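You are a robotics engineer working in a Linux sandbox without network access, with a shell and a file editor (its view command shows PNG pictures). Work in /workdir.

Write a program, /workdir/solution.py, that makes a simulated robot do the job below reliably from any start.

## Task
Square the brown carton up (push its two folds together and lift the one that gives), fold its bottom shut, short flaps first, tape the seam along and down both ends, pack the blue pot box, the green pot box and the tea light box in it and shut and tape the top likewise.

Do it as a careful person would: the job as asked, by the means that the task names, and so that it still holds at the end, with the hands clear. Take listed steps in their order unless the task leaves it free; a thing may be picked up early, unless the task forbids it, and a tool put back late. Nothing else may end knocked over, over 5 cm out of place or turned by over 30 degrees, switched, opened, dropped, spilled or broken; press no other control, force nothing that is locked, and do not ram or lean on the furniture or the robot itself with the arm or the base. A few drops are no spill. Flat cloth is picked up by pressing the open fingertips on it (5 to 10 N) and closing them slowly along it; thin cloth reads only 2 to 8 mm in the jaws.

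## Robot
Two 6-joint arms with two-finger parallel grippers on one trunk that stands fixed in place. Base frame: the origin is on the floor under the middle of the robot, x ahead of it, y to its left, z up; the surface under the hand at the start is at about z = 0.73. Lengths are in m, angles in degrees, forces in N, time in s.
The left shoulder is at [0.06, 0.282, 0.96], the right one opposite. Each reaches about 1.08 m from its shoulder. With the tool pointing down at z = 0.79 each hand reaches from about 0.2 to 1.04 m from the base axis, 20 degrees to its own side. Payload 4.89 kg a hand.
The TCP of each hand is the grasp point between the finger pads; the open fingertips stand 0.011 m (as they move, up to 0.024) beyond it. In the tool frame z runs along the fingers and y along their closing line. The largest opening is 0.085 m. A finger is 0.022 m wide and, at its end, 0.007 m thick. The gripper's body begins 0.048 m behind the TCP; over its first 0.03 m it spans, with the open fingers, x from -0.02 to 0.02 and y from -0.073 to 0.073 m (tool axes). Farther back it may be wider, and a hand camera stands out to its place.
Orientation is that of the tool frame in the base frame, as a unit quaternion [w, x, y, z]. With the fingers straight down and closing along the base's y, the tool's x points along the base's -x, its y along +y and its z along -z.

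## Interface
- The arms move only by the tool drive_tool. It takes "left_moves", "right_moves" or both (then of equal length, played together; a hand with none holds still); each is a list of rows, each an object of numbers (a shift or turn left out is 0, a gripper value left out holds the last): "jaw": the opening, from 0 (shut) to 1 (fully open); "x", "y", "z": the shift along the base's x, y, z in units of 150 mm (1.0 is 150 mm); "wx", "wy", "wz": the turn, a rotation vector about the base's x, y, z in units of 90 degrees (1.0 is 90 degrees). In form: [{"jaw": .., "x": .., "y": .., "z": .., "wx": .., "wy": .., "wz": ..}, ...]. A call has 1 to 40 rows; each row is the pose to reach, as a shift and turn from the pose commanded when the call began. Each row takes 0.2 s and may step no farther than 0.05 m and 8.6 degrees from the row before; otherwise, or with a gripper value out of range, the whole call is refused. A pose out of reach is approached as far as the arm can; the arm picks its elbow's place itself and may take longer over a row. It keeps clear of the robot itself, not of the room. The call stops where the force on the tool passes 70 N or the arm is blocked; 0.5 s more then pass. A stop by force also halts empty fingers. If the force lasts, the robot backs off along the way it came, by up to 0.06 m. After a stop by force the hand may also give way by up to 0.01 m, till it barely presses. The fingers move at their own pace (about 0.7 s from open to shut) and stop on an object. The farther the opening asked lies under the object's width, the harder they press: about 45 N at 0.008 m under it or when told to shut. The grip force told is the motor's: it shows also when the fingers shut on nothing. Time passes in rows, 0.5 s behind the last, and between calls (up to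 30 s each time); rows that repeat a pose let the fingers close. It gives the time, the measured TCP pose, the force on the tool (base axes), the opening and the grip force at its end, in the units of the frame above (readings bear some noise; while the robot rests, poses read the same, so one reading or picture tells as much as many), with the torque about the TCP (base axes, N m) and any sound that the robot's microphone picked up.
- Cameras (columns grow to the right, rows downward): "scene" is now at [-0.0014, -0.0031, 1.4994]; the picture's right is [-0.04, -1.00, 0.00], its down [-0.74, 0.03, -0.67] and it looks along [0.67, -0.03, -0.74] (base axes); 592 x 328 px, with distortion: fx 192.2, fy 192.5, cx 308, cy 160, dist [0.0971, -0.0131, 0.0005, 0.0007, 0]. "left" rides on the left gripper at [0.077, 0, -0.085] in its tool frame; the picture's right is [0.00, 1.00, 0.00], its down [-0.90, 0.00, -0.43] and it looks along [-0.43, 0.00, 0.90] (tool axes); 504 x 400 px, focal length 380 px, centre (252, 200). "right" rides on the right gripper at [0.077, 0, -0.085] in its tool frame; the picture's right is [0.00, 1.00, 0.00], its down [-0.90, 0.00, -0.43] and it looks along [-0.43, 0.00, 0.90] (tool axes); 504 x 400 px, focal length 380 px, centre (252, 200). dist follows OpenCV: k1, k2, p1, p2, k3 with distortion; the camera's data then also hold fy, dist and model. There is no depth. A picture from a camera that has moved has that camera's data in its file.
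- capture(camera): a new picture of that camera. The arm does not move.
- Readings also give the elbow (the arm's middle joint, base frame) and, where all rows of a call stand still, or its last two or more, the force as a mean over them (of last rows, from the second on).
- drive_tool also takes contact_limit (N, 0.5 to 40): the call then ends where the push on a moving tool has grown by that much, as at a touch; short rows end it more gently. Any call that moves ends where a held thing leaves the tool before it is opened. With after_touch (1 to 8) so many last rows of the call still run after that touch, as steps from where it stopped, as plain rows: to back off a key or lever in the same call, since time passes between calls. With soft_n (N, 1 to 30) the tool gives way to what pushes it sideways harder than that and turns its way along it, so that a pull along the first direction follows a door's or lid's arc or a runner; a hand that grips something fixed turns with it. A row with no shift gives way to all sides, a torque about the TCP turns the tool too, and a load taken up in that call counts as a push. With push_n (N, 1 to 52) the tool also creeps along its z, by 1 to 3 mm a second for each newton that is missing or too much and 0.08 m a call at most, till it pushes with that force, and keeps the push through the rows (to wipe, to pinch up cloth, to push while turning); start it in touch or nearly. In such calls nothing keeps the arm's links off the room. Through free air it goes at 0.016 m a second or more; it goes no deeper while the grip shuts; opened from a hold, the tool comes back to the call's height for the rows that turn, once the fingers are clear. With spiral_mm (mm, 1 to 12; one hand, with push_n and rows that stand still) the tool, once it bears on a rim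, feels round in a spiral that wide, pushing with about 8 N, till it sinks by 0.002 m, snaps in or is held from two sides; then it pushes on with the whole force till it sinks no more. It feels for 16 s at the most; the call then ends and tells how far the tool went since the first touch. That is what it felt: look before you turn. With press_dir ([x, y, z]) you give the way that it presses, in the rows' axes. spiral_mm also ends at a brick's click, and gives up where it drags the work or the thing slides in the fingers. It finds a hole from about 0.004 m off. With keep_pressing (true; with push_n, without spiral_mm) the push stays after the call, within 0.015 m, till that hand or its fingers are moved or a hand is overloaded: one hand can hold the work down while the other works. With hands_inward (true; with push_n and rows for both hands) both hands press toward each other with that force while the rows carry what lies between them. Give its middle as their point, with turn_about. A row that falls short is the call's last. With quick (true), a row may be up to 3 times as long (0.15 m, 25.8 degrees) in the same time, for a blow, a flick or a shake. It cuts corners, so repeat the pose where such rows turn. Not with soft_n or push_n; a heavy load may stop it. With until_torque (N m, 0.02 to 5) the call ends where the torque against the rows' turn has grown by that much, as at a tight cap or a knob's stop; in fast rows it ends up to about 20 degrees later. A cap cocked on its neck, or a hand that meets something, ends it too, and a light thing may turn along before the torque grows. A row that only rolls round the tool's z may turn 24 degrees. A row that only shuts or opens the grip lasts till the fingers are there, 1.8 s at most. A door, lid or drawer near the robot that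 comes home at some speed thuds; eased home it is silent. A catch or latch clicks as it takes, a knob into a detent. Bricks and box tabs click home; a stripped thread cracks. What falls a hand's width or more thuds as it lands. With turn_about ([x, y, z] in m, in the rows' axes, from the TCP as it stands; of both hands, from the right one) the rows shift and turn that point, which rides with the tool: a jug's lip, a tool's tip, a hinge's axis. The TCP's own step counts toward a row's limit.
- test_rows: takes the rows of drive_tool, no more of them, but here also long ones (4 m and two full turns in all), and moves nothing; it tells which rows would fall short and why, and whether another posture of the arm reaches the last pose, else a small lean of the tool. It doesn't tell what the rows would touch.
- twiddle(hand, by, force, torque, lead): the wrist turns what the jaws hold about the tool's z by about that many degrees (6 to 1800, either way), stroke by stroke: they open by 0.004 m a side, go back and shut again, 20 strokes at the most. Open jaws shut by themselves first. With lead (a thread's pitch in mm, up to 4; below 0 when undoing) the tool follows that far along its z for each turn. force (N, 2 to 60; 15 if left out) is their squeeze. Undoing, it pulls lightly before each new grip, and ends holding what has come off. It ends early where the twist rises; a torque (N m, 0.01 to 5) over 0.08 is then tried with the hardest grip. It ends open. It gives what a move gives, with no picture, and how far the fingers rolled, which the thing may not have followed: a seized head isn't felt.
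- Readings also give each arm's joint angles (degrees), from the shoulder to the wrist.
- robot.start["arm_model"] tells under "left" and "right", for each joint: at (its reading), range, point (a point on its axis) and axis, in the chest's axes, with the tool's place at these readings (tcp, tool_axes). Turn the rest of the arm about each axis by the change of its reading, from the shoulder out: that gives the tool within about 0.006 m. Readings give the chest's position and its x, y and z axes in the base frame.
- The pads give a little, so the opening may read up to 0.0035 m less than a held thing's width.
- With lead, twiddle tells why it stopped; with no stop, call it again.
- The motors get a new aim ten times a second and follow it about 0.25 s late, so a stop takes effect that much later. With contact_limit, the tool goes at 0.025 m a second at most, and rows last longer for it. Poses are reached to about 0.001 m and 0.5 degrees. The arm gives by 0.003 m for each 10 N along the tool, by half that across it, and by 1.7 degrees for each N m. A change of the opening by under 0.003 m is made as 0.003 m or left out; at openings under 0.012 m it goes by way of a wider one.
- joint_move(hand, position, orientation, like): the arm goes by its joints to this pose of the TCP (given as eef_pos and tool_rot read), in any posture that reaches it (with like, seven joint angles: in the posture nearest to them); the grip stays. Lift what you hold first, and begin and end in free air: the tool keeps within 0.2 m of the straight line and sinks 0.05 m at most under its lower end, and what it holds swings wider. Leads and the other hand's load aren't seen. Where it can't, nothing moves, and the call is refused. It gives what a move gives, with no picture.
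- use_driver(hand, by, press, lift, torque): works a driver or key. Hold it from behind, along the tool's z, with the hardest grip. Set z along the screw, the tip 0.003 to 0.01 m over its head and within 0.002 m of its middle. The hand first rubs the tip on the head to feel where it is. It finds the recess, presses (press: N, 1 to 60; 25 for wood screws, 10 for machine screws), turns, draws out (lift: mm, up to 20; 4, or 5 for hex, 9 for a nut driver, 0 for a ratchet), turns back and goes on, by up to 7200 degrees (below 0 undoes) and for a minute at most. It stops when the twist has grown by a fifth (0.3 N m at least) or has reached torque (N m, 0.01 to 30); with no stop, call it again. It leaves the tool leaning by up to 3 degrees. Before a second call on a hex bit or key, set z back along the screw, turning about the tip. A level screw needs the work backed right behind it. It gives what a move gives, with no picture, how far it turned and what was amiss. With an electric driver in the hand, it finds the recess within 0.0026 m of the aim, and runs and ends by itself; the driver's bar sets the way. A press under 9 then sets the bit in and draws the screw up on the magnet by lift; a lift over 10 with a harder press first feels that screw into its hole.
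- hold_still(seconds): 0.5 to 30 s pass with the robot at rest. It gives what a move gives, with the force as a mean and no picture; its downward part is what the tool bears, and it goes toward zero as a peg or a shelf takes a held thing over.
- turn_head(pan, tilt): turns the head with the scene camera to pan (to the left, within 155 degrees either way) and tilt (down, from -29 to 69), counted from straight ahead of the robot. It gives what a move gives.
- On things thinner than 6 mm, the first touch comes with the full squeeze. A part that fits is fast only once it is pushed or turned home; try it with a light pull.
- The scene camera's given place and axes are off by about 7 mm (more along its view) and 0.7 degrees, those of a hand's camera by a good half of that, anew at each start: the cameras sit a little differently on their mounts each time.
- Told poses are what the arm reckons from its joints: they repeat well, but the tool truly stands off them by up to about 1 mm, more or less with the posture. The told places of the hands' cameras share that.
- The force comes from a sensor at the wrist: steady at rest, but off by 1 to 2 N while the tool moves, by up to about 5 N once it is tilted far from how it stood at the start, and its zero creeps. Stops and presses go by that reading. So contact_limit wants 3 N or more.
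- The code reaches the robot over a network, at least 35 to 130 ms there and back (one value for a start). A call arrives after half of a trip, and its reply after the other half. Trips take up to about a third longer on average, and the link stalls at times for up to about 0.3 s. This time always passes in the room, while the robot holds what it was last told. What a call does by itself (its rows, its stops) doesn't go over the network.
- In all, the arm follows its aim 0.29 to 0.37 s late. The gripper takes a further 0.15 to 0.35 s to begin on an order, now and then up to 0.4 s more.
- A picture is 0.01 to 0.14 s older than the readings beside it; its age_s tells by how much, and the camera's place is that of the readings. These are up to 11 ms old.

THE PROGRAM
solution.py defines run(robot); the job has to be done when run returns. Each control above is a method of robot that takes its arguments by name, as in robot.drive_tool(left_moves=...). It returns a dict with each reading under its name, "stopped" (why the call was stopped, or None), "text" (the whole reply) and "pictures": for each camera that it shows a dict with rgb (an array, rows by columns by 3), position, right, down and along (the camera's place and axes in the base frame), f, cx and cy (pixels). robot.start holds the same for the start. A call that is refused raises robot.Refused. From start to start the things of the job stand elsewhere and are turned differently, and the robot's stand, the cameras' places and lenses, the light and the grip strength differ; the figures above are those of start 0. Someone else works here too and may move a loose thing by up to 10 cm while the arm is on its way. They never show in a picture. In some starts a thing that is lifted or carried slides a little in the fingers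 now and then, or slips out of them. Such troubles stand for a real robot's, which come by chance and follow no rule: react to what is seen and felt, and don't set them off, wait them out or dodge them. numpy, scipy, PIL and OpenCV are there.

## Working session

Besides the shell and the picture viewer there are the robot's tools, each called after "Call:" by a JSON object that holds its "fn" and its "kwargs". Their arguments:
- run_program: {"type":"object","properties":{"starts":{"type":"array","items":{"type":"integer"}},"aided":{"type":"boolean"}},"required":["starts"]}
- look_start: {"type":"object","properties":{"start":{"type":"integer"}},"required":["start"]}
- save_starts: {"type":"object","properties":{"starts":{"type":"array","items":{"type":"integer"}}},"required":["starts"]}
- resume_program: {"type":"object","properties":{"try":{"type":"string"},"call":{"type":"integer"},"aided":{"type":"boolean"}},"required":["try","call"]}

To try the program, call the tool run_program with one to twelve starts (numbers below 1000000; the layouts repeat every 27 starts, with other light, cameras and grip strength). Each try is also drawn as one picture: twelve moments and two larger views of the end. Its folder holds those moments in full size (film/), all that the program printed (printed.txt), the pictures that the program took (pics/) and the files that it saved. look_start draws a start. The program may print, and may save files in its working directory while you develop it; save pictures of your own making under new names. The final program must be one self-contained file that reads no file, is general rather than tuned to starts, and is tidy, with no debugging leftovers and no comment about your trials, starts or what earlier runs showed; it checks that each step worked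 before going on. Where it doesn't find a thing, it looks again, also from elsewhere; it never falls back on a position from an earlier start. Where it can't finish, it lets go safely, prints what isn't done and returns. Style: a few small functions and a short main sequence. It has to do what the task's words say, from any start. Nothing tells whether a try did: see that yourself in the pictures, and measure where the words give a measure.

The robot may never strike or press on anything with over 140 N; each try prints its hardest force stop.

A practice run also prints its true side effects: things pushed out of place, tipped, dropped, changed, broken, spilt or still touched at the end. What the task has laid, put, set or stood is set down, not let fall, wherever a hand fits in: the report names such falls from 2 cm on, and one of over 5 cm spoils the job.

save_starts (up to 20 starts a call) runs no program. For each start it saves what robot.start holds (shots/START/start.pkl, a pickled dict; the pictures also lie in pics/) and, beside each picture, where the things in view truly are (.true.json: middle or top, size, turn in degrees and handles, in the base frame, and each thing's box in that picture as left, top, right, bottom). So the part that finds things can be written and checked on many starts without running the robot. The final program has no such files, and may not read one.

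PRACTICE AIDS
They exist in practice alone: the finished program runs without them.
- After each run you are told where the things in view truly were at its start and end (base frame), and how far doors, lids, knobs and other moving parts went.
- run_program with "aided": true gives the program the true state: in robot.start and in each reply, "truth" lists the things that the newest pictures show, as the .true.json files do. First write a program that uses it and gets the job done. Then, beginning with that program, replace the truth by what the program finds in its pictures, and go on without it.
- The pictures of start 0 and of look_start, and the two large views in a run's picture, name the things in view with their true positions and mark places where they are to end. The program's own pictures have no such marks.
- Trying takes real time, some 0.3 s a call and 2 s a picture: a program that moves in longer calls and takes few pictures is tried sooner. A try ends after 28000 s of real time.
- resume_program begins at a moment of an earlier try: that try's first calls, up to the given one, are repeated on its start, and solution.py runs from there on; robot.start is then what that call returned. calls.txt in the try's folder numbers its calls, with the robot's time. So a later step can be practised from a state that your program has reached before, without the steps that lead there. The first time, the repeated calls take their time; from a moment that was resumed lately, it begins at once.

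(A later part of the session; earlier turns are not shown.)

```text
truly, at the start (base frame, m): blue pot box middle [0.318, -0.167, 0.763], turned -73.0 degrees; brown carton inside top [0.689, 0.099, 0.815], turned -135.0 degrees; green pot box middle [0.525, -0.389, 0.761], turned 82.0 degrees; tea light box middle [0.465, -0.235, 0.76], turned 55.0 degrees; brown carton front bottom flap middle [0.659, 0.129, 0.744], turned to 0.0 degrees (shut 90.0, open 0.0); brown carton left bottom flap middle [0.683, 0.147, 0.75], turned to 0.0 degrees (shut 90.0, open 0.0); brown carton back bottom flap middle [0.56, 0.03, 0.753], turned to 0.0 degrees (shut 90.0, open 0.0); brown carton left wall middle [0.741, 0.089, 0.75], turned to 2.0 degrees (shut 90.0, open 0.0); brown carton right bottom flap middle [0.542, 0.006, 0.746], turned to -0.0 degrees (shut 90.0, open 0.0); brown carton back wall middle [0.621, -0.031, 0.753], turned to 178.0 degrees (shut 90.0, open 0.0); packing board middle [0.678, 0.011, 0.736], turned -135.0 degrees; brown carton right wall middle [0.6, -0.052, 0.746], turned to 2.0 degrees (shut 90.0, open 0.0); brown carton left top flap middle [0.8, 0.031, 0.75], turned to 0.0 degrees (shut 90.0, open 0.0); brown carton front top flap middle [0.781, 0.007, 0.744], turned to 0.0 degrees (shut 90.0, open 0.0); brown carton back top flap middle [0.682, -0.092, 0.753], turned to 0.0 degrees (shut 90.0, open 0.0); brown carton right top flap middle [0.658, -0.111, 0.746], turned to -0.0 degrees (shut 90.0, open 0.0)
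truly, at the end (base frame, m): brown carton middle [0.505, 0.051, 0.863], turned -134.0 degrees; blue pot box middle [0.318, -0.167, 0.763], turned -73.0 degrees; brown carton inside top [0.556, 0.001, 0.908], turned -134.0 degrees; green pot box middle [0.525, -0.389, 0.761], turned 82.0 degrees; tea light box middle [0.466, -0.235, 0.76], turned 55.0 degrees; brown carton left bottom flap middle [0.603, 0.049, 0.898], turned to 110.4 degrees (shut 90.0, open 0.0); brown carton front bottom flap middle [0.53, 0.026, 0.913], turned to 91.5 degrees (shut 90.0, open 0.0); brown carton back bottom flap middle [0.58, -0.026, 0.913], turned to 91.1 degrees (shut 90.0, open 0.0); brown carton left wall middle [0.627, 0.073, 0.863], turned to 89.1 degrees (shut 90.0, open 0.0); red tape gun middle [0.377, -0.167, 1.011], turned 51.0 degrees; brown carton back wall middle [0.606, -0.051, 0.863], turned to 90.9 degrees (shut 90.0, open 0.0); brown carton right bottom flap middle [0.509, -0.048, 0.902], turned to 103.9 degrees (shut 90.0, open 0.0); packing board middle [0.678, 0.011, 0.736], turned -135.0 degrees
truly, parts that move: brown carton front bottom flap turns from 90 (shut) to 0 (open) degrees: 0 at the start, 0 to 91.5 on the way, 91.5 at the end; brown carton left bottom flap turns from 90 (shut) to 0 (open) degrees: 0 at the start, 0 to 172 on the way, 110.4 at the end; brown carton back bottom flap turns from 90 (shut) to 0 (open) degrees: 0 at the start, 0 to 91.1 on the way, 91.1 at the end; brown carton left wall turns from 90 (shut) to 0 (open) degrees: 2 at the start, 2 to 135 on the way, 89.1 at the end; brown carton right bottom flap turns from 90 (shut) to 0 (open) degrees: -0 at the start, -0 to 172 on the way, 103.9 at the end; brown carton back wall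 turns from 90 (shut) to 0 (open) degrees: 178 at the start, 45 to 178 on the way, 90.9 at the end; brown carton right wall turns from 90 (shut) to 0 (open) degrees: 2 at the start, 2 to 135 on the way, 89.1 at the end; brown carton left top flap turns from 90 (shut) to 0 (open) degrees: 0 at the start, 0 to 0 on the way, 0 at the end
1.1 btf=0.9 bw=90.9 fbf=91.5 ftf=0.2 lbf=110.4 ltf=0.0 lw=89.1 rbf=103.9 rw=89.1
  find shut carton off [0.3 -2.5 0.0 mm 0.6 deg]
 72 t142 take_gun>locate>travel x17 L p[0.85  0.263 0.947] F[-0.9  0.3  0.7] w0.0851 g0  
 73 take_gun>locate>find left  bbf=91.1 btf=0.8 bw=90.9 fbf=91.5 lbf=110.4 ltf=0.0 lw=89.1
  find tape gun off [0.6 0.8 0.0 mm -0.0 deg]
 74 t146 take_gun>approach>travel x20 L p[0.826 0.299 0.888] F[-0.7  1.7  0.1] w0.0513 g0  
 75 t150 take_gun>approach>travel x11 L p[0.798 0.313 0.84 ] F[ 0.8  1.9 -0.1] w0.0513 g0  
 76 take_gun>approach>find left  bbf=91.1 btf=0.8 bw=90.9 fbf=91.5 lbf=110.4 ltf=0.0 lw=89.1
  find tape gun off [-0.0 0.0 0.0 mm -0.0 deg]
 77 t154 take_gun x6 L p[0.837 0.265 0.774] F[ 0.2  2.1 -0.1] w0.0513 g0  
 78 t156 take_gun>wait x6 L p[0.836 0.265 0.773] F[ 0.7  1.9 -0.2] w0.0220 g36  
 79 t159 take_gun x7 L p[0.836 0.266 0.864] F[ 0.3  1.4 -4.4] w0.0220 g36  
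 80 t165 run_tape>travel x21 L p[0.591 0.151 1.095] F[ 0.2  0.9 -5.5] w0.0220 g36  
 81 t169 run_tape>travel x18 L p[ 0.372 -0.171  1.078] F[ 0.3  1.7 -4.9] w0.0220 g36 left hand out of reach, approached as far as the arm can: row 18 (row 18: the arm would meet the other arm; short by 0.014 m and 1.0 degrees) 
 82 t170 run_tape>travel x1 L p[ 0.372 -0.171  1.078] F[ 0.2  2.  -5. ] w0.0220 g36 left hand out of reach, approached as far as the arm can: row 1 (row 1: the arm would meet the other arm; short by 0.013 m and 1.0 degrees) 
 83 t171 run_tape>travel x1 L p[ 0.372 -0.171  1.078] F[ 0.1  2.2 -4.6] w0.0220 g36 left hand out of reach, approached as far as the arm can: row 1 (row 1: the arm would meet the other arm; short by 0.013 m and 1.0 degrees) 
Traceback (most recent call last):
  File "solution.py", line 1182, in run
    plain_run(logged)
    ~~~~~~~~~^^^^^^^^
  File "solution.py", line 1036, in run
    step()
    ~~~~^^
  File "solution.py", line 996, in shut_and_tape
    self.run_tape()
    ~~~~~~~~~~~~~^^
  File "solution.py", line 1158, in step
    return plain(job, *args)
  File "solution.py", line 961, in run_tape
    self.travel(rolling(carton, -0.15, -0.03, 70))
    ~~~~~~~~~~~^^^^^^^^^^^^^^^^^^^^^^^^^^^^^^^^^^^
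  File "solution.py", line 734, in travel
    raise Trouble(stop)
<run_path>.Trouble: a pose is out of reach

 84  scene  bbf=91.1 btf=0.8 bw=90.9 fbf=91.5 lbf=110.4 ltf=0.0 lw=89.1 rbf=103.9
 85  left  bbf=91.1 btf=0.8 bw=90.9 fbf=91.5 lbf=110.4 ltf=0.0 lw=89.1 rbf=103.9
 86  right  bbf=91.1 bw=90.9 fbf=91.5 lbf=110.4 lw=89.1 rbf=103.9

start 59: the program ran to its end; ended at 7 s after 10 calls; force stops 0; side effects: none; picture: runs/044_start59/film.png
truly, at the start (base frame, m): blue pot box middle [0.583, -0.203, 0.76], turned -168.0 degrees; brown carton inside top [0.69, 0.192, 0.815], turned -162.0 degrees; green pot box middle [0.412, -0.153, 0.763], turned 19.0 degrees; tea light box middle [0.368, -0.011, 0.76], turned -153.0 degrees; brown carton back bottom flap middle [0.544, 0.187, 0.753], turned to 0.0 degrees (shut 90.0, open 0.0); brown carton right top flap middle [0.569, 0.018, 0.746], turned to -0.0 degrees (shut 90.0, open 0.0); brown carton front bottom flap middle [0.677, 0.231, 0.744], turned to 0.0 degrees (shut 90.0, open 0.0); brown carton back top flap middle [0.598, 0.023, 0.753], turned to 0.0 degrees (shut 90.0, open 0.0); brown carton left bottom flap middle [0.707, 0.237, 0.75], turned to 0.0 degrees (shut 90.0, open 0.0); brown carton back wall middle [0.571, 0.105, 0.753], turned to 178.0 degrees (shut 90.0, open 0.0); brown carton right wall middle [0.542, 0.096, 0.746], turned to 2.0 degrees (shut 90.0, open 0.0); carton leaflet middle [0.841, -0.177, 0.863], turned -139.0 degrees; packing board middle [0.64, 0.109, 0.736], turned -135.0 degrees; brown carton left wall middle [0.733, 0.159, 0.75], turned to 2.0 degrees (shut 90.0, open 0.0); brown carton front top flap middle [0.731, 0.067, 0.744], turned to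 0.0 degrees (shut 90.0, open 0.0); brown carton left top flap middle [0.759, 0.08, 0.75], turned to 0.0 degrees (shut 90.0, open 0.0)
truly, at the end (base frame, m): blue pot box middle [0.583, -0.203, 0.76], turned -168.0 degrees; brown carton inside top [0.69, 0.192, 0.815], turned -162.0 degrees; green pot box middle [0.412, -0.153, 0.763], turned 19.0 degrees; tea light box middle [0.368, -0.011, 0.76], turned -153.0 degrees; packing board middle [0.64, 0.109, 0.736], turned -135.0 degrees; brown carton back wall middle [0.571, 0.105, 0.753], turned to 178.0 degrees (shut 90.0, open 0.0); brown carton left wall middle [0.733, 0.159, 0.75], turned to 2.0 degrees (shut 90.0, open 0.0); brown carton front top flap middle [0.731, 0.067, 0.744], turned to 0.0 degrees (shut 90.0, open 0.0); brown carton back top flap middle [0.598, 0.023, 0.753], turned to 0.0 degrees (shut 90.0, open 0.0); brown carton left top flap middle [0.759, 0.08, 0.75], turned to 0.0 degrees (shut 90.0, open 0.0); brown carton right wall middle [0.542, 0.096, 0.746], turned to 2.0 degrees (shut 90.0, open 0.0); brown carton right top flap middle [0.569, 0.018, 0.746], turned to -0.0 degrees (shut 90.0, open 0.0); brown carton front bottom flap middle [0.677, 0.231, 0.744], turned to 0.0 degrees (shut 90.0, open 0.0); brown carton back bottom flap middle [0.544, 0.187, 0.753], turned to 0.0 degrees (shut 90.0, open 0.0); brown carton left bottom flap middle [0.707, 0.237, 0.75], turned to 0.0 degrees (shut 90.0, open 0.0); brown carton right bottom flap middle [0.517, 0.174, 0.746], turned to -0.0 degrees (shut 90.0, open 0.0)
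truly, parts that move: brown carton back bottom flap turns from 90 (shut) to 0 (open) degrees: 0 at the start, 0 to 0 on the way, 0 at the end; brown carton right top flap turns from 90 (shut) to 0 (open) degrees: -0 at the start, -0 to -0 on the way, -0 at the end; brown carton front bottom flap turns from 90 (shut) to 0 (open) degrees: 0 at the start, 0 to 0 on the way, 0 at the end; brown carton back top flap turns from 90 (shut) to 0 (open) degrees: 0 at the start, 0 to 0 on the way, 0 at the end; brown carton left bottom flap turns from 90 (shut) to 0 (open) degrees: 0 at the start, 0 to 0 on the way, 0 at the end; brown carton back wall turns from 90 (shut) to 0 (open) degrees: 178 at the start, 178 to 178 on the way, 178 at the end; brown carton right wall turns from 90 (shut) to 0 (open) degrees: 2 at the start, 2 to 2 on the way, 2 at the end; brown carton left wall turns from 90 (shut) to 0 (open) degrees: 2 at the start, 2 to 2 on the way, 2 at the end
  1 t2 survey>travel x7 L p[0.667 0.198 1.159] F[-0.7 -0.3  0.7] w0.0853 g0  
  2 t4 survey>travel x7 R p[ 0.394 -0.061  1.163] F[ 0.4 -0.1  0.2] w0.0853 g0  
  3 survey>survey left  bbf=0.0 btf=0.0 bw=178.0 fbf=0.0 ftf=0.0 lbf=0.0 ltf=0.0 lw=2.0 rw=2.0
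  4 survey>survey right  bbf=0.0 btf=0.0 bw=178.0 fbf=0.0 ftf=0.0 lbf=0.0 ltf=0.0 lw=2.0 rbf=-0.0 rw=2.0
  5 survey>survey scene  bbf=0.0 btf=0.0 bw=178.0 fbf=0.0 ftf=0.0 lbf=0.0 ltf=0.0 lw=2.0 rbf=-0.0 rw=2.0
  6 t7 make_room>locate>travel x7 L p[0.661 0.104 0.953] F[-0.2  0.8  0.5] w0.0853 g0  
  7 make_room>locate>find left  bbf=0.0 btf=0.0 bw=178.0 fbf=0.0 ftf=0.0 lbf=0.0 ltf=0.0 lw=2.0 rbf=-0.0 rtf=-0.0 rw=2.0
  find flat carton off [0.0 0.0 0.0 mm 0.0 deg]
Traceback (most recent call last):
  File "solution.py", line 1182, in run
    plain_run(logged)
    ~~~~~~~~~^^^^^^^^
  File "solution.py", line 1036, in run
    step()
    ~~~~^^
  File "solution.py", line 1158, in step
    return plain(job, *args)
  File "solution.py", line 841, in make_room
    place, self.opening = choose_opening(self.bench, self.flat, self.gives)
                          ~~~~~~~~~~~~~~^^^^^^^^^^^^^^^^^^^^^^^^^^^^^^^^^^^
  File "solution.py", line 604, in choose_opening
    return best([(pose(bench.board[:3, :3] @ [x, y, 0]) @ flat, Opening(gives, tilt))
           ~~~~^^^^^^^^^^^^^^^^^^^^^^^^^^^^^^^^^^^^^^^^^^^^^^^^^^^^^^^^^^^^^^^^^^^^^^
  File "solution.py", line 515, in best
    scores = [score(option) for option in options]
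              ~~~~~^^^^^^^^
  File "solution.py", line 602, in score
    return min(least_room(bench, stations), ENOUGH + bench.from_gun(opening_area(place)[1:])) - cost
                                                     ~~~~~~~~~~~~~~^^^^^^^^^^^^^^^^^^^^^^^^^
  File "solution.py", line 392, in from_gun
    return min(gap_between(*part, *area) for part in self.gun_parts() for area in areas)
ValueError: min() iterable argument is empty

  8  scene  bbf=0.0 btf=0.0 bw=178.0 fbf=0.0 ftf=0.0 lbf=0.0 ltf=0.0 lw=2.0 rbf=-0.0 rtf=-0.0 rw=2.0
  9  left  bbf=0.0 btf=0.0 bw=178.0 fbf=0.0 ftf=0.0 lbf=0.0 ltf=0.0 lw=2.0 rbf=-0.0 rtf=-0.0 rw=2.0
 10  right  bbf=0.0 btf=0.0 bw=178.0 fbf=0.0 ftf=0.0 lbf=0.0 ltf=0.0 lw=2.0 rbf=-0.0 rtf=-0.0 rw=2.0

start 62: the program ran to its end; ended at 686 s after 348 calls; force stops 0; side effects: none; picture: runs/044_start62/film.png
truly, at the start (base frame, m): brown carton middle [0.677, 0.162, 0.744], turned -134.0 degrees; blue pot box middle [0.5, -0.238, 0.763], turned 87.0 degrees; brown carton inside top [0.645, 0.193, 0.815], turned -134.0 degrees; green pot box middle [0.332, -0.094, 0.763], turned -43.0 degrees; tea light box middle [0.338, 0.056, 0.756], turned 59.0 degrees; brown carton left bottom flap middle [0.639, 0.241, 0.75], turned to 0.0 degrees (shut 90.0, open 0.0); brown carton front bottom flap middle [0.615, 0.222, 0.744], turned to 0.0 degrees (shut 90.0, open 0.0); brown carton left wall middle [0.698, 0.183, 0.75], turned to 2.0 degrees (shut 90.0, open 0.0); brown carton back bottom flap middle [0.518, 0.121, 0.753], turned to 0.0 degrees (shut 90.0, open 0.0); packing board middle [0.636, 0.105, 0.736], turned -134.0 degrees; brown carton right bottom flap middle [0.5, 0.097, 0.746], turned to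 -0.0 degrees (shut 90.0, open 0.0); brown carton back wall middle [0.58, 0.061, 0.753], turned to 178.0 degrees (shut 90.0, open 0.0); brown carton left top flap middle [0.758, 0.126, 0.75], turned to 0.0 degrees (shut 90.0, open 0.0); brown carton front top flap middle [0.739, 0.102, 0.744], turned to 0.0 degrees (shut 90.0, open 0.0); red tape gun middle [0.846, 0.324, 0.771], turned -49.0 degrees; brown carton right wall middle [0.559, 0.04, 0.746], turned to 2.0 degrees (shut 90.0, open 0.0)
truly, at the end (base frame, m): brown carton middle [0.633, 0.045, 0.794], turned -132.0 degrees; brown carton back top flap middle [0.553, 0.117, 0.844], turned to 91.3 degrees (shut 90.0, open 0.0); brown carton back wall middle [0.526, 0.141, 0.794], turned to 90.6 degrees (shut 90.0, open 0.0); brown carton left top flap middle [0.625, 0.142, 0.833], turned to 103.7 degrees (shut 90.0, open 0.0); brown carton left wall middle [0.648, 0.168, 0.794], turned to 89.4 degrees (shut 90.0, open 0.0)
truly, parts that move: brown carton left bottom flap turns from 90 (shut) to 0 (open) degrees: 0 at the start, 0 to 172 on the way, 96.2 at the end; brown carton front bottom flap turns from 90 (shut) to 0 (open) degrees: 0 at the start, 0 to 91.4 on the way, 90.5 at the end; brown carton left wall turns from 90 (shut) to 0 (open) degrees: 2 at the start, 2 to 135 on the way, 89.4 at the end; brown carton back bottom flap turns from 90 (shut) to 0 (open) degrees: 0 at the start, 0 to 91.1 on the way, 90.5 at the end; brown carton right bottom flap turns from 90 (shut) to 0 (open) degrees: -0 at the start, -0 to 172 on the way, 100.4 at the end; brown carton back wall turns from 90 (shut) to 0 (open) degrees: 178 at the start, 45 to 178 on the way, 90.6 at the end; brown carton left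 top flap turns from 90 (shut) to 0 (open) degrees: 0 at the start, 0 to 172 on the way, 103.7 at the end; brown carton front top flap turns from 90 (shut) to 0 (open) degrees: 0 at the start, -98.1 to 91.2 on the way, 91.2 at the end
637 run_tape>feel x3 L p[0.755 0.29  0.983] F[ 1.   1.9 -5.5] w0.0220 g26  
322 t638 run_tape>feel x3 L p[0.754 0.29  0.984] F[ 2.1  2.9 -5.1] w0.0220 g27  heard: rip
323 t640 run_tape>roll x6 L p[0.754 0.289 0.946] F[ 2.1  2.7 -4.9] w0.0220 g27  heard: rip
324 t641 run_tape>roll x3 L p[0.746 0.282 0.956] F[ 1.4  2.3 -6. ] w0.0220 g27  
325 t643 run_tape>roll x3 L p[0.739 0.274 0.966] F[ 0.9  2.4 -6.2] w0.0220 g27  
326 t644 run_tape>roll x3 L p[0.731 0.265 0.974] F[ 2.1  2.3 -5.6] w0.0220 g27  heard: snap
327 t648 run_tape>roll x13 L p[0.764 0.3   1.021] F[-1.8 -0.6 -6.5] w0.0220 g26  
328 t650 run_tape>let_go_of_seam x8 R p[ 0.627 -0.017  0.94 ] F[-0.5  0.2 -0.2] w0.0852 g0  
329 t655 return_gun>travel x21 L p[0.788 0.361 0.854] F[-0.7  0.7 -5.8] w0.0220 g27  
330 t657 return_gun>feel x7 L p[0.788 0.361 0.789] F[-1.   0.7 -5.5] w0.0220 g27  
331 t659 return_gun>feel x3 L p[0.788 0.361 0.781] F[-0.5  0.8 -5.2] w0.0220 g27  
332 t660 return_gun>feel x3 L p[0.788 0.361 0.78 ] F[-0.7  0.4 -5.4] w0.0220 g27  
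333 t662 return_gun>feel x3 L p[0.788 0.361 0.778] F[-0.7  0.9 -5.6] w0.0220 g27  
334 t663 return_gun>feel x3 L p[0.788 0.361 0.775] F[-0.6  0.8 -5.7] w0.0220 g27  
335 t664 return_gun>feel x3 L p[0.788 0.361 0.774] F[-0.4  0.4 -4.4] w0.0220 g27  
336 t666 return_gun>feel x3 L p[0.788 0.361 0.773] F[ 0.1  0.  -0.7] w0.0220 g27  
337 t669 return_gun x5 L p[0.788 0.361 0.772] F[-0.6  0.3 -1.9] w0.0516 g0  
338 t671 return_gun x6 L p[0.746 0.41  0.834] F[-0.6  0.5 -1.9] w0.0516 g0  
339 t672 locate>travel x5 R p[0.6   0.069 1.06 ] F[-0.3  0.3 -0.2] w0.0852 g0  
340 locate>find right  bbf=90.5 btf=91.3 bw=90.6 fbf=90.5 ftf=91.2 lbf=96.2 ltf=103.7 lw=89.4 rtf=105.6 rw=89.4
  find taped carton off [1.9 -1.0 0.0 mm 0.2 deg]
341 t675 inspect_ends>travel x6 L p[0.645 0.27  0.904] F[-1.5 -1.1 -1.4] w0.0852 g0  
342 inspect_ends left  bbf=90.5 btf=91.3 bw=90.6 fbf=90.5 ftf=91.2 lbf=96.2 ltf=103.7 lw=89.4 rtf=105.6
343 t680 inspect_ends>rest>travel x21 L p[0.451 0.45  1.05 ] F[-0.3  0.2 -0.2] w0.0852 g0  
344 t682 inspect_ends>travel x8 R p[ 0.509 -0.087  0.903] F[-0.8 -0.6  0.2] w0.0852 g0  
345 inspect_ends right  bbf=90.5 btf=91.3 bw=90.6 fbf=90.5 ftf=91.2 lbf=96.2 ltf=103.7 lw=89.4 rtf=105.6 rw=89.4
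346 t685 inspect_ends>rest>travel x12 R p[ 0.45 -0.45  1.05] F[-0.1 -0.1 -0.1] w0.0852 g0  
347 t686 rest>travel x1 L p[0.45 0.45 1.05] F[ 0.   0.1 -0.2] w0.0852 g0 R p[ 0.45 -0.45  1.05] F[-0.1  0.  -0.1] w0.0852 g0  
348  scene  btf=91.3 bw=90.6 ltf=103.7 lw=89.4

start 64: the program ran to its end; ended at 53 s after 30 calls; force stops 0; side effects: none; picture: runs/044_start64/film.png
truly, at the start (base frame, m): brown carton middle [0.76, 0.266, 0.744], turned -133.0 degrees; blue pot box middle [0.613, -0.173, 0.759], turned -110.0 degrees; brown carton inside top [0.727, 0.296, 0.815], turned -133.0 degrees; green pot box middle [0.431, 0.116, 0.763], turned -144.0 degrees; tea light box middle [0.448, -0.001, 0.76], turned -143.0 degrees; brown carton left bottom flap middle [0.72, 0.344, 0.75], turned to 0.0 degrees (shut 90.0, open 0.0); brown carton front bottom flap middle [0.696, 0.324, 0.744], turned to 0.0 degrees (shut 90.0, open 0.0); brown carton left wall middle [0.78, 0.288, 0.75], turned to 2.0 degrees (shut 90.0, open 0.0); brown carton back bottom flap middle [0.601, 0.222, 0.753], turned to 0.0 degrees (shut 90.0, open 0.0); brown carton right top flap middle [0.704, 0.085, 0.746], turned to -0.0 degrees (shut 90.0, open 0.0); brown carton right wall middle [0.644, 0.141, 0.746], turned to 2.0 degrees (shut 90.0, open 0.0); brown carton back top flap middle [0.728, 0.104, 0.753], turned to 0.0 degrees (shut 90.0, open 0.0); brown carton back wall middle [0.664, 0.163, 0.753], turned to 178.0 degrees (shut 90.0, open 0.0); brown carton right bottom flap middle [0.584, 0.197, 0.746], turned to -0.0 degrees (shut 90.0, open 0.0); red tape gun middle [0.925, 0.431, 0.771], turned -48.0 degrees; packing board middle [0.719, 0.207,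 0.736], turned -133.0 degrees
truly, at the end (base frame, m): blue pot box middle [0.613, -0.173, 0.759], turned -110.0 degrees; green pot box middle [0.648, -0.068, 0.763], turned 47.0 degrees; tea light box middle [0.448, -0.001, 0.76], turned -143.0 degrees; brown carton right top flap middle [0.704, 0.085, 0.746], turned to -0.0 degrees (shut 90.0, open 0.0); brown carton back top flap middle [0.728, 0.104, 0.753], turned to 0.0 degrees (shut 90.0, open 0.0); brown carton back wall middle [0.664, 0.163, 0.753], turned to 178.0 degrees (shut 90.0, open 0.0); carton leaflet middle [0.916, -0.085, 0.863], turned -144.0 degrees; slotted kiln shelf middle [0.626, -0.18, 0.598], turned -135.0 degrees; tall kiln prop middle [0.481, -0.127, 0.624], turned -135.0 degrees; packing board middle [0.719, 0.207, 0.736], turned -133.0 degrees; brown carton back bottom flap middle [0.601, 0.222, 0.753], turned to 0.0 degrees (shut 90.0, open 0.0); kiln stack board middle [0.796, 0.095, 0.579], turned -135.0 degrees; brown carton left top flap middle [0.84, 0.232, 0.75], turned to 0.0 degrees (shut 90.0, open 0.0)
truly, parts that move: brown carton left bottom flap turns from 90 (shut) to 0 (open) degrees: 0 at the start, 0 to 0 on the way, 0 at the end; brown carton front bottom flap turns from 90 (shut) to 0 (open) degrees: 0 at the start, 0 to 0 on the way, 0 at the end; brown carton left wall turns from 90 (shut) to 0 (open) degrees: 2 at the start, 2 to 2 on the way, 2 at the end; brown carton back bottom flap turns from 90 (shut) to 0 (open) degrees: 0 at the start, 0 to 0 on the way, 0 at the end; brown carton right top flap turns from 90 (shut) to 0 (open) degrees: -0 at the start, -0 to -0 on the way, -0 at the end; brown carton right wall turns from 90 (shut) to 0 (open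) degrees: 2 at the start, 2 to 2 on the way, 2 at the end; brown carton back top flap turns from 90 (shut) to 0 (open) degrees: 0 at the start, 0 to 0 on the way, 0 at the end; brown carton back wall turns from 90 (shut) to 0 (open) degrees: 178 at the start, 178 to 178 on the way, 178 at the end
oom>set_aside>place>feel x3 L p[ 0.647 -0.068  0.788] F[ 0.  -0.3  0.2] w0.0530 g12  
 24 t48 make_room>set_aside>place>feel x3 L p[ 0.647 -0.068  0.788] F[-1.4  0.6  5.3] w0.0530 g12  
 25 t49 make_room>set_aside>place x5 L p[ 0.647 -0.068  0.787] F[0.  0.3 0.5] w0.0608 g0  
 26 t51 make_room>set_aside>place x4 L p[ 0.647 -0.068  0.818] F[-0.4  0.1 -0.1] w0.0608 g0  
 27 t52 make_room>set_aside>place x2 L p[ 0.647 -0.068  0.858] F[0.  0.2 0. ] w0.0608 g0  
Traceback (most recent call last):
  File "solution.py", line 1182, in run
    plain_run(logged)
    ~~~~~~~~~^^^^^^^^
  File "solution.py", line 1036, in run
    step()
    ~~~~^^
  File "solution.py", line 1158, in step
    return plain(job, *args)
  File "solution.py", line 843, in make_room
    self.set_aside(opening_area(self.flat) + opening_area(place))
    ~~~~~~~~~~~~~~^^^^^^^^^^^^^^^^^^^^^^^^^^^^^^^^^^^^^^^^^^^^^^^
  File "solution.py", line 817, in set_aside
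    hand, place = self.pick(name, places)
                  ~~~~~~~~~^^^^^^^^^^^^^^
  File "solution.py", line 784, in pick
    hand, box, place = choose_grip(bench, name, places)
                       ~~~~~~~~~~~^^^^^^^^^^^^^^^^^^^^^
  File "solution.py", line 619, in choose_grip
    return best([(hand, here @ turned, place) for hand in HANDS for turned in box_turns(name) for place in places], score)[0]
           ~~~~^^^^^^^^^^^^^^^^^^^^^^^^^^^^^^^^^^^^^^^^^^^^^^^^^^^^^^^^^^^^^^^^^^^^^^^^^^^^^^^^^^^^^^^^^^^^^^^^^^^^^^^^^^^
  File "solution.py", line 516, in best
    return options[int(np.argmax(scores))], max(scores)
                       ~~~~~~~~~^^^^^^^^
ValueError: attempt to get argmax of an empty sequence

 28  scene  bbf=0.0 btf=0.0 bw=178.0 ftf=0.0 ltf=0.0 lw=2.0 rbf=-0.0 rtf=-0.0 rw=2.0
 29  left  bbf=0.0 btf=0.0 bw=178.0 ftf=0.0 ltf=0.0 lw=2.0 rbf=-0.0 rtf=-0.0 rw=2.0
 30  right  bbf=0.0 btf=0.0 bw=178.0 ltf=0.0 rtf=-0.0

start 71: the program ran to its end; ended at 736 s after 366 calls; force stops 0; side effects: none; picture: runs/044_start71/film.png
truly, at the start (base frame, m): brown carton middle [0.753, 0.141, 0.744], turned -128.0 degrees; blue pot box middle [0.682, -0.169, 0.763], turned 38.0 degrees; brown carton inside top [0.718, 0.168, 0.815], turned -128.0 degrees; green pot box middle [0.569, -0.239, 0.763], turned 9.0 degrees; tea light box middle [0.486, -0.024, 0.76], turned 140.0 degrees; brown carton left bottom flap middle [0.707, 0.215, 0.75], turned to 0.0 degrees (shut 90.0, open 0.0); brown carton front bottom flap middle [0.685, 0.194, 0.744], turned to 0.0 degrees (shut 90.0, open 0.0); brown carton left wall middle [0.772, 0.165, 0.75], turned to 2.0 degrees (shut 90.0, open 0.0); brown carton right top flap middle [0.715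, -0.044, 0.746], turned to -0.0 degrees (shut 90.0, open 0.0); brown carton back top flap middle [0.736, -0.022, 0.753], turned to 0.0 degrees (shut 90.0, open 0.0); brown carton right wall middle [0.65, 0.006, 0.746], turned to 2.0 degrees (shut 90.0, open 0.0); brown carton back bottom flap middle [0.6, 0.083, 0.753], turned to 0.0 degrees (shut 90.0, open 0.0); packing board middle [0.742, 0.087, 0.736], turned -137.0 degrees; brown carton left top flap middle [0.837, 0.115, 0.75], turned to 0.0 degrees (shut 90.0, open 0.0); brown carton back wall middle [0.668, 0.03, 0.753], turned to 178.0 degrees (shut 90.0, open 0.0); brown carton front top flap middle [0.822, 0.088, 0.744], turned to 0.0 degrees (shut 90.0, open 0.0)
truly, at the end (base frame, m): brown carton middle [0.577, -0.063, 0.794], turned -136.0 degrees; brown carton right wall middle [0.454, -0.083, 0.794], turned to 89.1 degrees (shut 90.0, open 0.0); brown carton right top flap middle [0.478, -0.059, 0.83], turned to 108.7 degrees (shut 90.0, open 0.0)
truly, parts that move: brown carton left bottom flap turns from 90 (shut) to 0 (open) degrees: 0 at the start, 0 to 172 on the way, 98.7 at the end; brown carton front bottom flap turns from 90 (shut) to 0 (open) degrees: 0 at the start, 0 to 91.3 on the way, 90.5 at the end; brown carton left wall turns from 90 (shut) to 0 (open) degrees: 2 at the start, 2 to 135 on the way, 89.1 at the end; brown carton right top flap turns from 90 (shut) to 0 (open) degrees: -0 at the start, -0 to 172 on the way, 108.7 at the end; brown carton back top flap turns from 90 (shut) to 0 (open) degrees: 0 at the start, -99.4 to 91.4 on the way, 91.4 at the end; brown carton right wall turns from 90 (shut) to 0 (open) degrees: 2 at the start, 2 to 135 on the way, 89.1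 at the end; brown carton back bottom flap turns from 90 (shut) to 0 (open) degrees: 0 at the start, 0 to 90.9 on the way, 90.3 at the end; brown carton left top flap turns from 90 (shut) to 0 (open) degrees: 0 at the start, 0 to 172 on the way, 104.5 at the end
20 g38  
339 t687 run_tape>feel x3 L p[0.715 0.174 0.983] F[ 2.2  8.2 -2.3] w0.0220 g38  heard: rip
340 t688 run_tape>feel x3 L p[0.713 0.173 0.983] F[ 3.3  9.8 -1.8] w0.0220 g37  
341 t690 run_tape>roll x6 L p[0.714 0.173 0.947] F[ 2.9  9.  -1.9] w0.0220 g38  heard: rip
342 t691 run_tape>roll x3 L p[0.706 0.165 0.957] F[ 2.2  9.  -2.5] w0.0220 g37  
343 t693 run_tape>roll x3 L p[0.699 0.158 0.966] F[ 1.1  8.9 -3.2] w0.0220 g38  
344 t694 run_tape>roll x3 L p[0.69  0.15  0.974] F[ 1.9  8.  -3.3] w0.0220 g38  heard: snap
345 t698 run_tape>roll x13 L p[0.725 0.183 1.021] F[-1.1  4.8 -3. ] w0.0220 g38  
346 t700 run_tape>let_go_of_seam x8 R p[ 0.566 -0.124  0.939] F[ 0.3  0.5 -0.9] w0.0851 g0  
347 t705 return_gun>travel x19 L p[0.908 0.335 0.852] F[-1.8  4.5 -3.3] w0.0220 g38  
348 t707 return_gun>feel x7 L p[0.907 0.335 0.788] F[-1.5  4.  -1.5] w0.0220 g37  
349 t708 return_gun>feel x3 L p[0.907 0.335 0.78 ] F[-1.1  3.9 -2.4] w0.0220 g38  
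350 t710 return_gun>feel x3 L p[0.907 0.335 0.778] F[-2.   4.8 -1.4] w0.0220 g38  
351 t711 return_gun>feel x3 L p[0.907 0.334 0.776] F[-1.4  4.8 -1.7] w0.0220 g38  
352 t712 return_gun>feel x3 L p[0.908 0.335 0.774] F[-1.3  4.4 -1.4] w0.0220 g38  
353 t714 return_gun>feel x3 L p[0.908 0.335 0.773] F[-1.3  4.3  1.7] w0.0220 g38  
354 t715 return_gun>feel x3 L p[0.908 0.335 0.773] F[0.  3.8 5.3] w0.0220 g38  
355 t717 return_gun x5 L p[0.907 0.335 0.772] F[-1.   4.1  2.3] w0.0514 g0  
356 t719 return_gun x6 L p[0.869 0.385 0.837] F[-1.7  4.3  1.7] w0.0514 g0  
357 t721 locate>travel x5 R p[ 0.547 -0.036  1.06 ] F[ 0.5  0.1 -0.8] w0.0851 g0  
358 locate>find right  bbf=90.3 btf=91.4 bw=90.9 fbf=90.5 ftf=91.1 lbf=98.7 ltf=104.5 lw=89.1 rtf=108.7 rw=89.1
  find taped carton off [2.3 -1.6 0.0 mm 0.2 deg]
359 t724 inspect_ends>travel x10 L p[0.618 0.2   0.946] F[0.  4.5 1.2] w0.0851 g0  
360 inspect_ends left  bbf=90.3 btf=91.4 bw=90.9 fbf=90.5 ftf=91.1 lbf=98.7 ltf=104.5 lw=89.1 rtf=108.7 rw=89.1
361 t729 inspect_ends>rest>travel x21 L p[0.45  0.45  1.051] F[-0.1  1.7 -0.6] w0.0851 g0  
362 t732 inspect_ends>travel x8 R p[ 0.446 -0.185  0.904] F[-0.2  0.7 -1. ] w0.0851 g0  
363 inspect_ends right  bbf=90.3 btf=91.4 bw=90.9 fbf=90.5 ftf=91.1 lbf=98.7 ltf=104.5 lw=89.1 rtf=108.7 rw=89.1
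364 t735 inspect_ends>rest>travel x10 R p[ 0.45 -0.45  1.05] F[0.5 0.5 0.1] w0.0851 g0  
365 t736 rest>travel x1 L p[0.45 0.45 1.05] F[-1.1  1.2 -0.3] w0.0851 g0 R p[ 0.449 -0.45   1.05 ] F[0.7 0.6 0.3] w0.0851 g0  
366  scene  rtf=108.7 rw=89.1

start 76: the program ran to its end; ended at 733 s after 360 calls; force stops 0; side effects: none; picture: runs/044_start76/film.png
truly, at the start (base frame, m): blue pot box middle [0.584, -0.091, 0.763], turned -5.0 degrees; brown carton inside top [0.708, 0.272, 0.815], turned -138.0 degrees; green pot box middle [0.479, -0.159, 0.763], turned 146.0 degrees; tea light box middle [0.499, 0.033, 0.76], turned -118.0 degrees; brown carton back bottom flap middle [0.577, 0.209, 0.753], turned to 0.0 degrees (shut 90.0, open 0.0); brown carton front bottom flap middle [0.68, 0.303, 0.744], turned to 0.0 degrees (shut 90.0, open 0.0); brown carton left bottom flap middle [0.705, 0.321, 0.75], turned to 0.0 degrees (shut 90.0, open 0.0); brown carton back wall middle [0.635, 0.145, 0.753], turned to 178.0 degrees (shut 90.0, open 0.0); brown carton right wall middle [0.613, 0.125, 0.746], turned to 2.0 degrees (shut 90.0, open 0.0); brown carton left wall middle [0.761, 0.26, 0.75], turned to 2.0 degrees (shut 90.0, open 0.0); packing board middle [0.693, 0.185, 0.736], turned -138.0 degrees; carton leaflet middle [0.864, -0.169, 0.863], turned -134.0 degrees; brown carton right top flap middle [0.668, 0.064, 0.746], turned to -0.0 degrees (shut 90.0, open 0.0); brown carton back top flap middle [0.693, 0.081, 0.753], turned to 0.0 degrees (shut 90.0, open 0.0); brown carton left top flap middle [0.816, 0.199, 0.75], turned to 0.0 degrees (shut 90.0, open 0.0); brown carton front top flap middle [0.797, 0.176, 0.744],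 turned to 0.0 degrees (shut 90.0, open 0.0)
truly, at the end (base frame, m): brown carton middle [0.573, 0.087, 0.794], turned -137.0 degrees; brown carton back top flap middle [0.498, 0.166, 0.844], turned to 91.5 degrees (shut 90.0, open 0.0); brown carton back wall middle [0.474, 0.192, 0.794], turned to 90.4 degrees (shut 90.0, open 0.0); brown carton left top flap middle [0.573, 0.185, 0.831], turned to 105.7 degrees (shut 90.0, open 0.0); brown carton left wall middle [0.598, 0.209, 0.794], turned to 89.6 degrees (shut 90.0, open 0.0); brown carton front top flap middle [0.548, 0.113, 0.844], turned to 91.3 degrees (shut 90.0, open 0.0); brown carton right top flap middle [0.474, 0.093, 0.83], turned to 107.9 degrees (shut 90.0, open 0.0); brown carton back bottom flap middle [0.498, 0.166, 0.744], turned to 90.7 degrees (shut 90.0, open 0.0)
truly, parts that move: brown carton back bottom flap turns from 90 (shut) to 0 (open) degrees: 0 at the start, 0 to 91.3 on the way, 90.7 at the end; brown carton front bottom flap turns from 90 (shut) to 0 (open) degrees: 0 at the start, 0 to 91.6 on the way, 90.7 at the end; brown carton left bottom flap turns from 90 (shut) to 0 (open) degrees: 0 at the start, 0 to 172 on the way, 96.4 at the end; brown carton back wall turns from 90 (shut) to 0 (open) degrees: 178 at the start, 45 to 178 on the way, 90.4 at the end; brown carton right wall turns from 90 (shut) to 0 (open) degrees: 2 at the start, 2 to 135 on the way, 89.6 at the end; brown carton left wall turns from 90 (shut) to 0 (open) degrees: 2 at the start, 2 to 135 on the way, 89.6 at the end; brown carton right top flap turns from 90 (shut) to 0 (open) degrees: -0 at the start, -0 to 172 on the way, 107.9 at the end; brown carton back top flap turns from 90 (shut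) to 0 (open) degrees: 0 at the start, -97.5 to 91.5 on the way, 91.5 at the end
 1.1 -0.4 -6.2] w0.0221 g41  
334 t682 run_tape>feel x3 L p[0.713 0.323 0.98 ] F[ 1.9  0.8 -5.2] w0.0221 g42  
335 t684 run_tape>feel x3 L p[0.712 0.321 0.98 ] F[ 2.8  2.6 -5.8] w0.0221 g41  
336 t685 run_tape>feel x3 L p[0.71  0.321 0.981] F[ 4.   2.8 -5.8] w0.0221 g42  heard: rip
337 t687 run_tape>roll x6 L p[0.711 0.32  0.945] F[ 4.  2. -5.] w0.0221 g42  heard: rip
338 t688 run_tape>roll x3 L p[0.703 0.313 0.955] F[ 3.4  1.8 -6.6] w0.0221 g42  heard: snap, rip
339 t692 run_tape>roll x13 L p[0.739 0.346 1.002] F[ 0.2 -0.9 -6.6] w0.0221 g42  
340 t694 run_tape>let_go_of_seam x8 R p[0.562 0.026 0.939] F[ 0.4  1.  -0.1] w0.0851 g0  
341 t699 return_gun>travel x19 L p[0.864 0.43  0.854] F[ 0.4 -0.6 -5.5] w0.0221 g41  heard: snap
342 t701 return_gun>feel x7 L p[0.864 0.43  0.79 ] F[ 0.5 -0.4 -5.4] w0.0221 g41  
343 t703 return_gun>feel x3 L p[0.864 0.43  0.783] F[ 0.5 -0.4 -4.9] w0.0221 g42  
344 t704 return_gun>feel x3 L p[0.864 0.429 0.78 ] F[ 0.5 -0.5 -5.4] w0.0221 g41  
345 t706 return_gun>feel x3 L p[0.864 0.429 0.778] F[ 0.1 -0.5 -4.9] w0.0221 g42  
346 t707 return_gun>feel x3 L p[0.864 0.43  0.776] F[ 0.2 -0.4 -5.2] w0.0221 g42  
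347 t708 return_gun>feel x3 L p[0.864 0.429 0.774] F[ 0.6 -0.5 -4.9] w0.0221 g42  
348 t710 return_gun>feel x3 L p[0.864 0.429 0.774] F[ 1.5 -1.1  0.8] w0.0221 g42  
349 t713 return_gun x5 L p[0.864 0.429 0.773] F[ 0.3  0.  -1.3] w0.0515 g0  
350 t715 return_gun x6 L p[0.827 0.479 0.839] F[ 0.7 -0.2 -1.3] w0.0515 g0  
351 t717 locate>travel x5 R p[0.544 0.116 1.059] F[-0.1  0.2 -0.1] w0.0851 g0  
352 locate>find right  bbf=90.7 btf=91.5 bw=90.4 fbf=90.7 ftf=91.3 lbf=96.4 ltf=105.7 lw=89.6 rtf=107.9 rw=89.6
  find taped carton off [2.0 -0.8 0.0 mm 0.2 deg]
353 t720 inspect_ends>travel x9 L p[0.603 0.31  0.904] F[ 0.6 -0.5 -2.2] w0.0851 g0  
354 inspect_ends left  bbf=90.7 btf=91.5 bw=90.4 fbf=90.7 ftf=91.3 lbf=96.4 ltf=105.7 lw=89.6 rtf=107.9 rw=89.6
355 t725 inspect_ends>rest>travel x21 L p[0.449 0.45  1.05 ] F[ 0.1  0.6 -1. ] w0.0851 g0  
356 t728 inspect_ends>travel x8 R p[0.345 0.023 0.975] F[ 1.3  1.5 -0.7] w0.0851 g0  
357 inspect_ends right  bbf=90.7 btf=91.5 bw=90.4 fbf=90.7 ftf=91.3 lbf=96.4 ltf=105.7 lw=89.6 rtf=107.9 rw=89.6
358 t732 inspect_ends>rest>travel x16 R p[ 0.45 -0.45  1.05] F[ 0.6  0.9 -0.1] w0.0851 g0  
359 t733 rest>travel x1 L p[0.451 0.451 1.05 ] F[-0.5  0.2 -1.1] w0.0851 g0 R p[ 0.45 -0.45  1.05] F[ 0.8  0.9 -0.2] w0.0851 g0  
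360  scene  bbf=90.7 btf=91.5 bw=90.4 ftf=91.3 ltf=105.7 lw=89.6 rtf=107.9

start 79: the program ran to its end; ended at 733 s after 367 calls; force stops 0; side effects: none; picture: runs/044_start79/film.png
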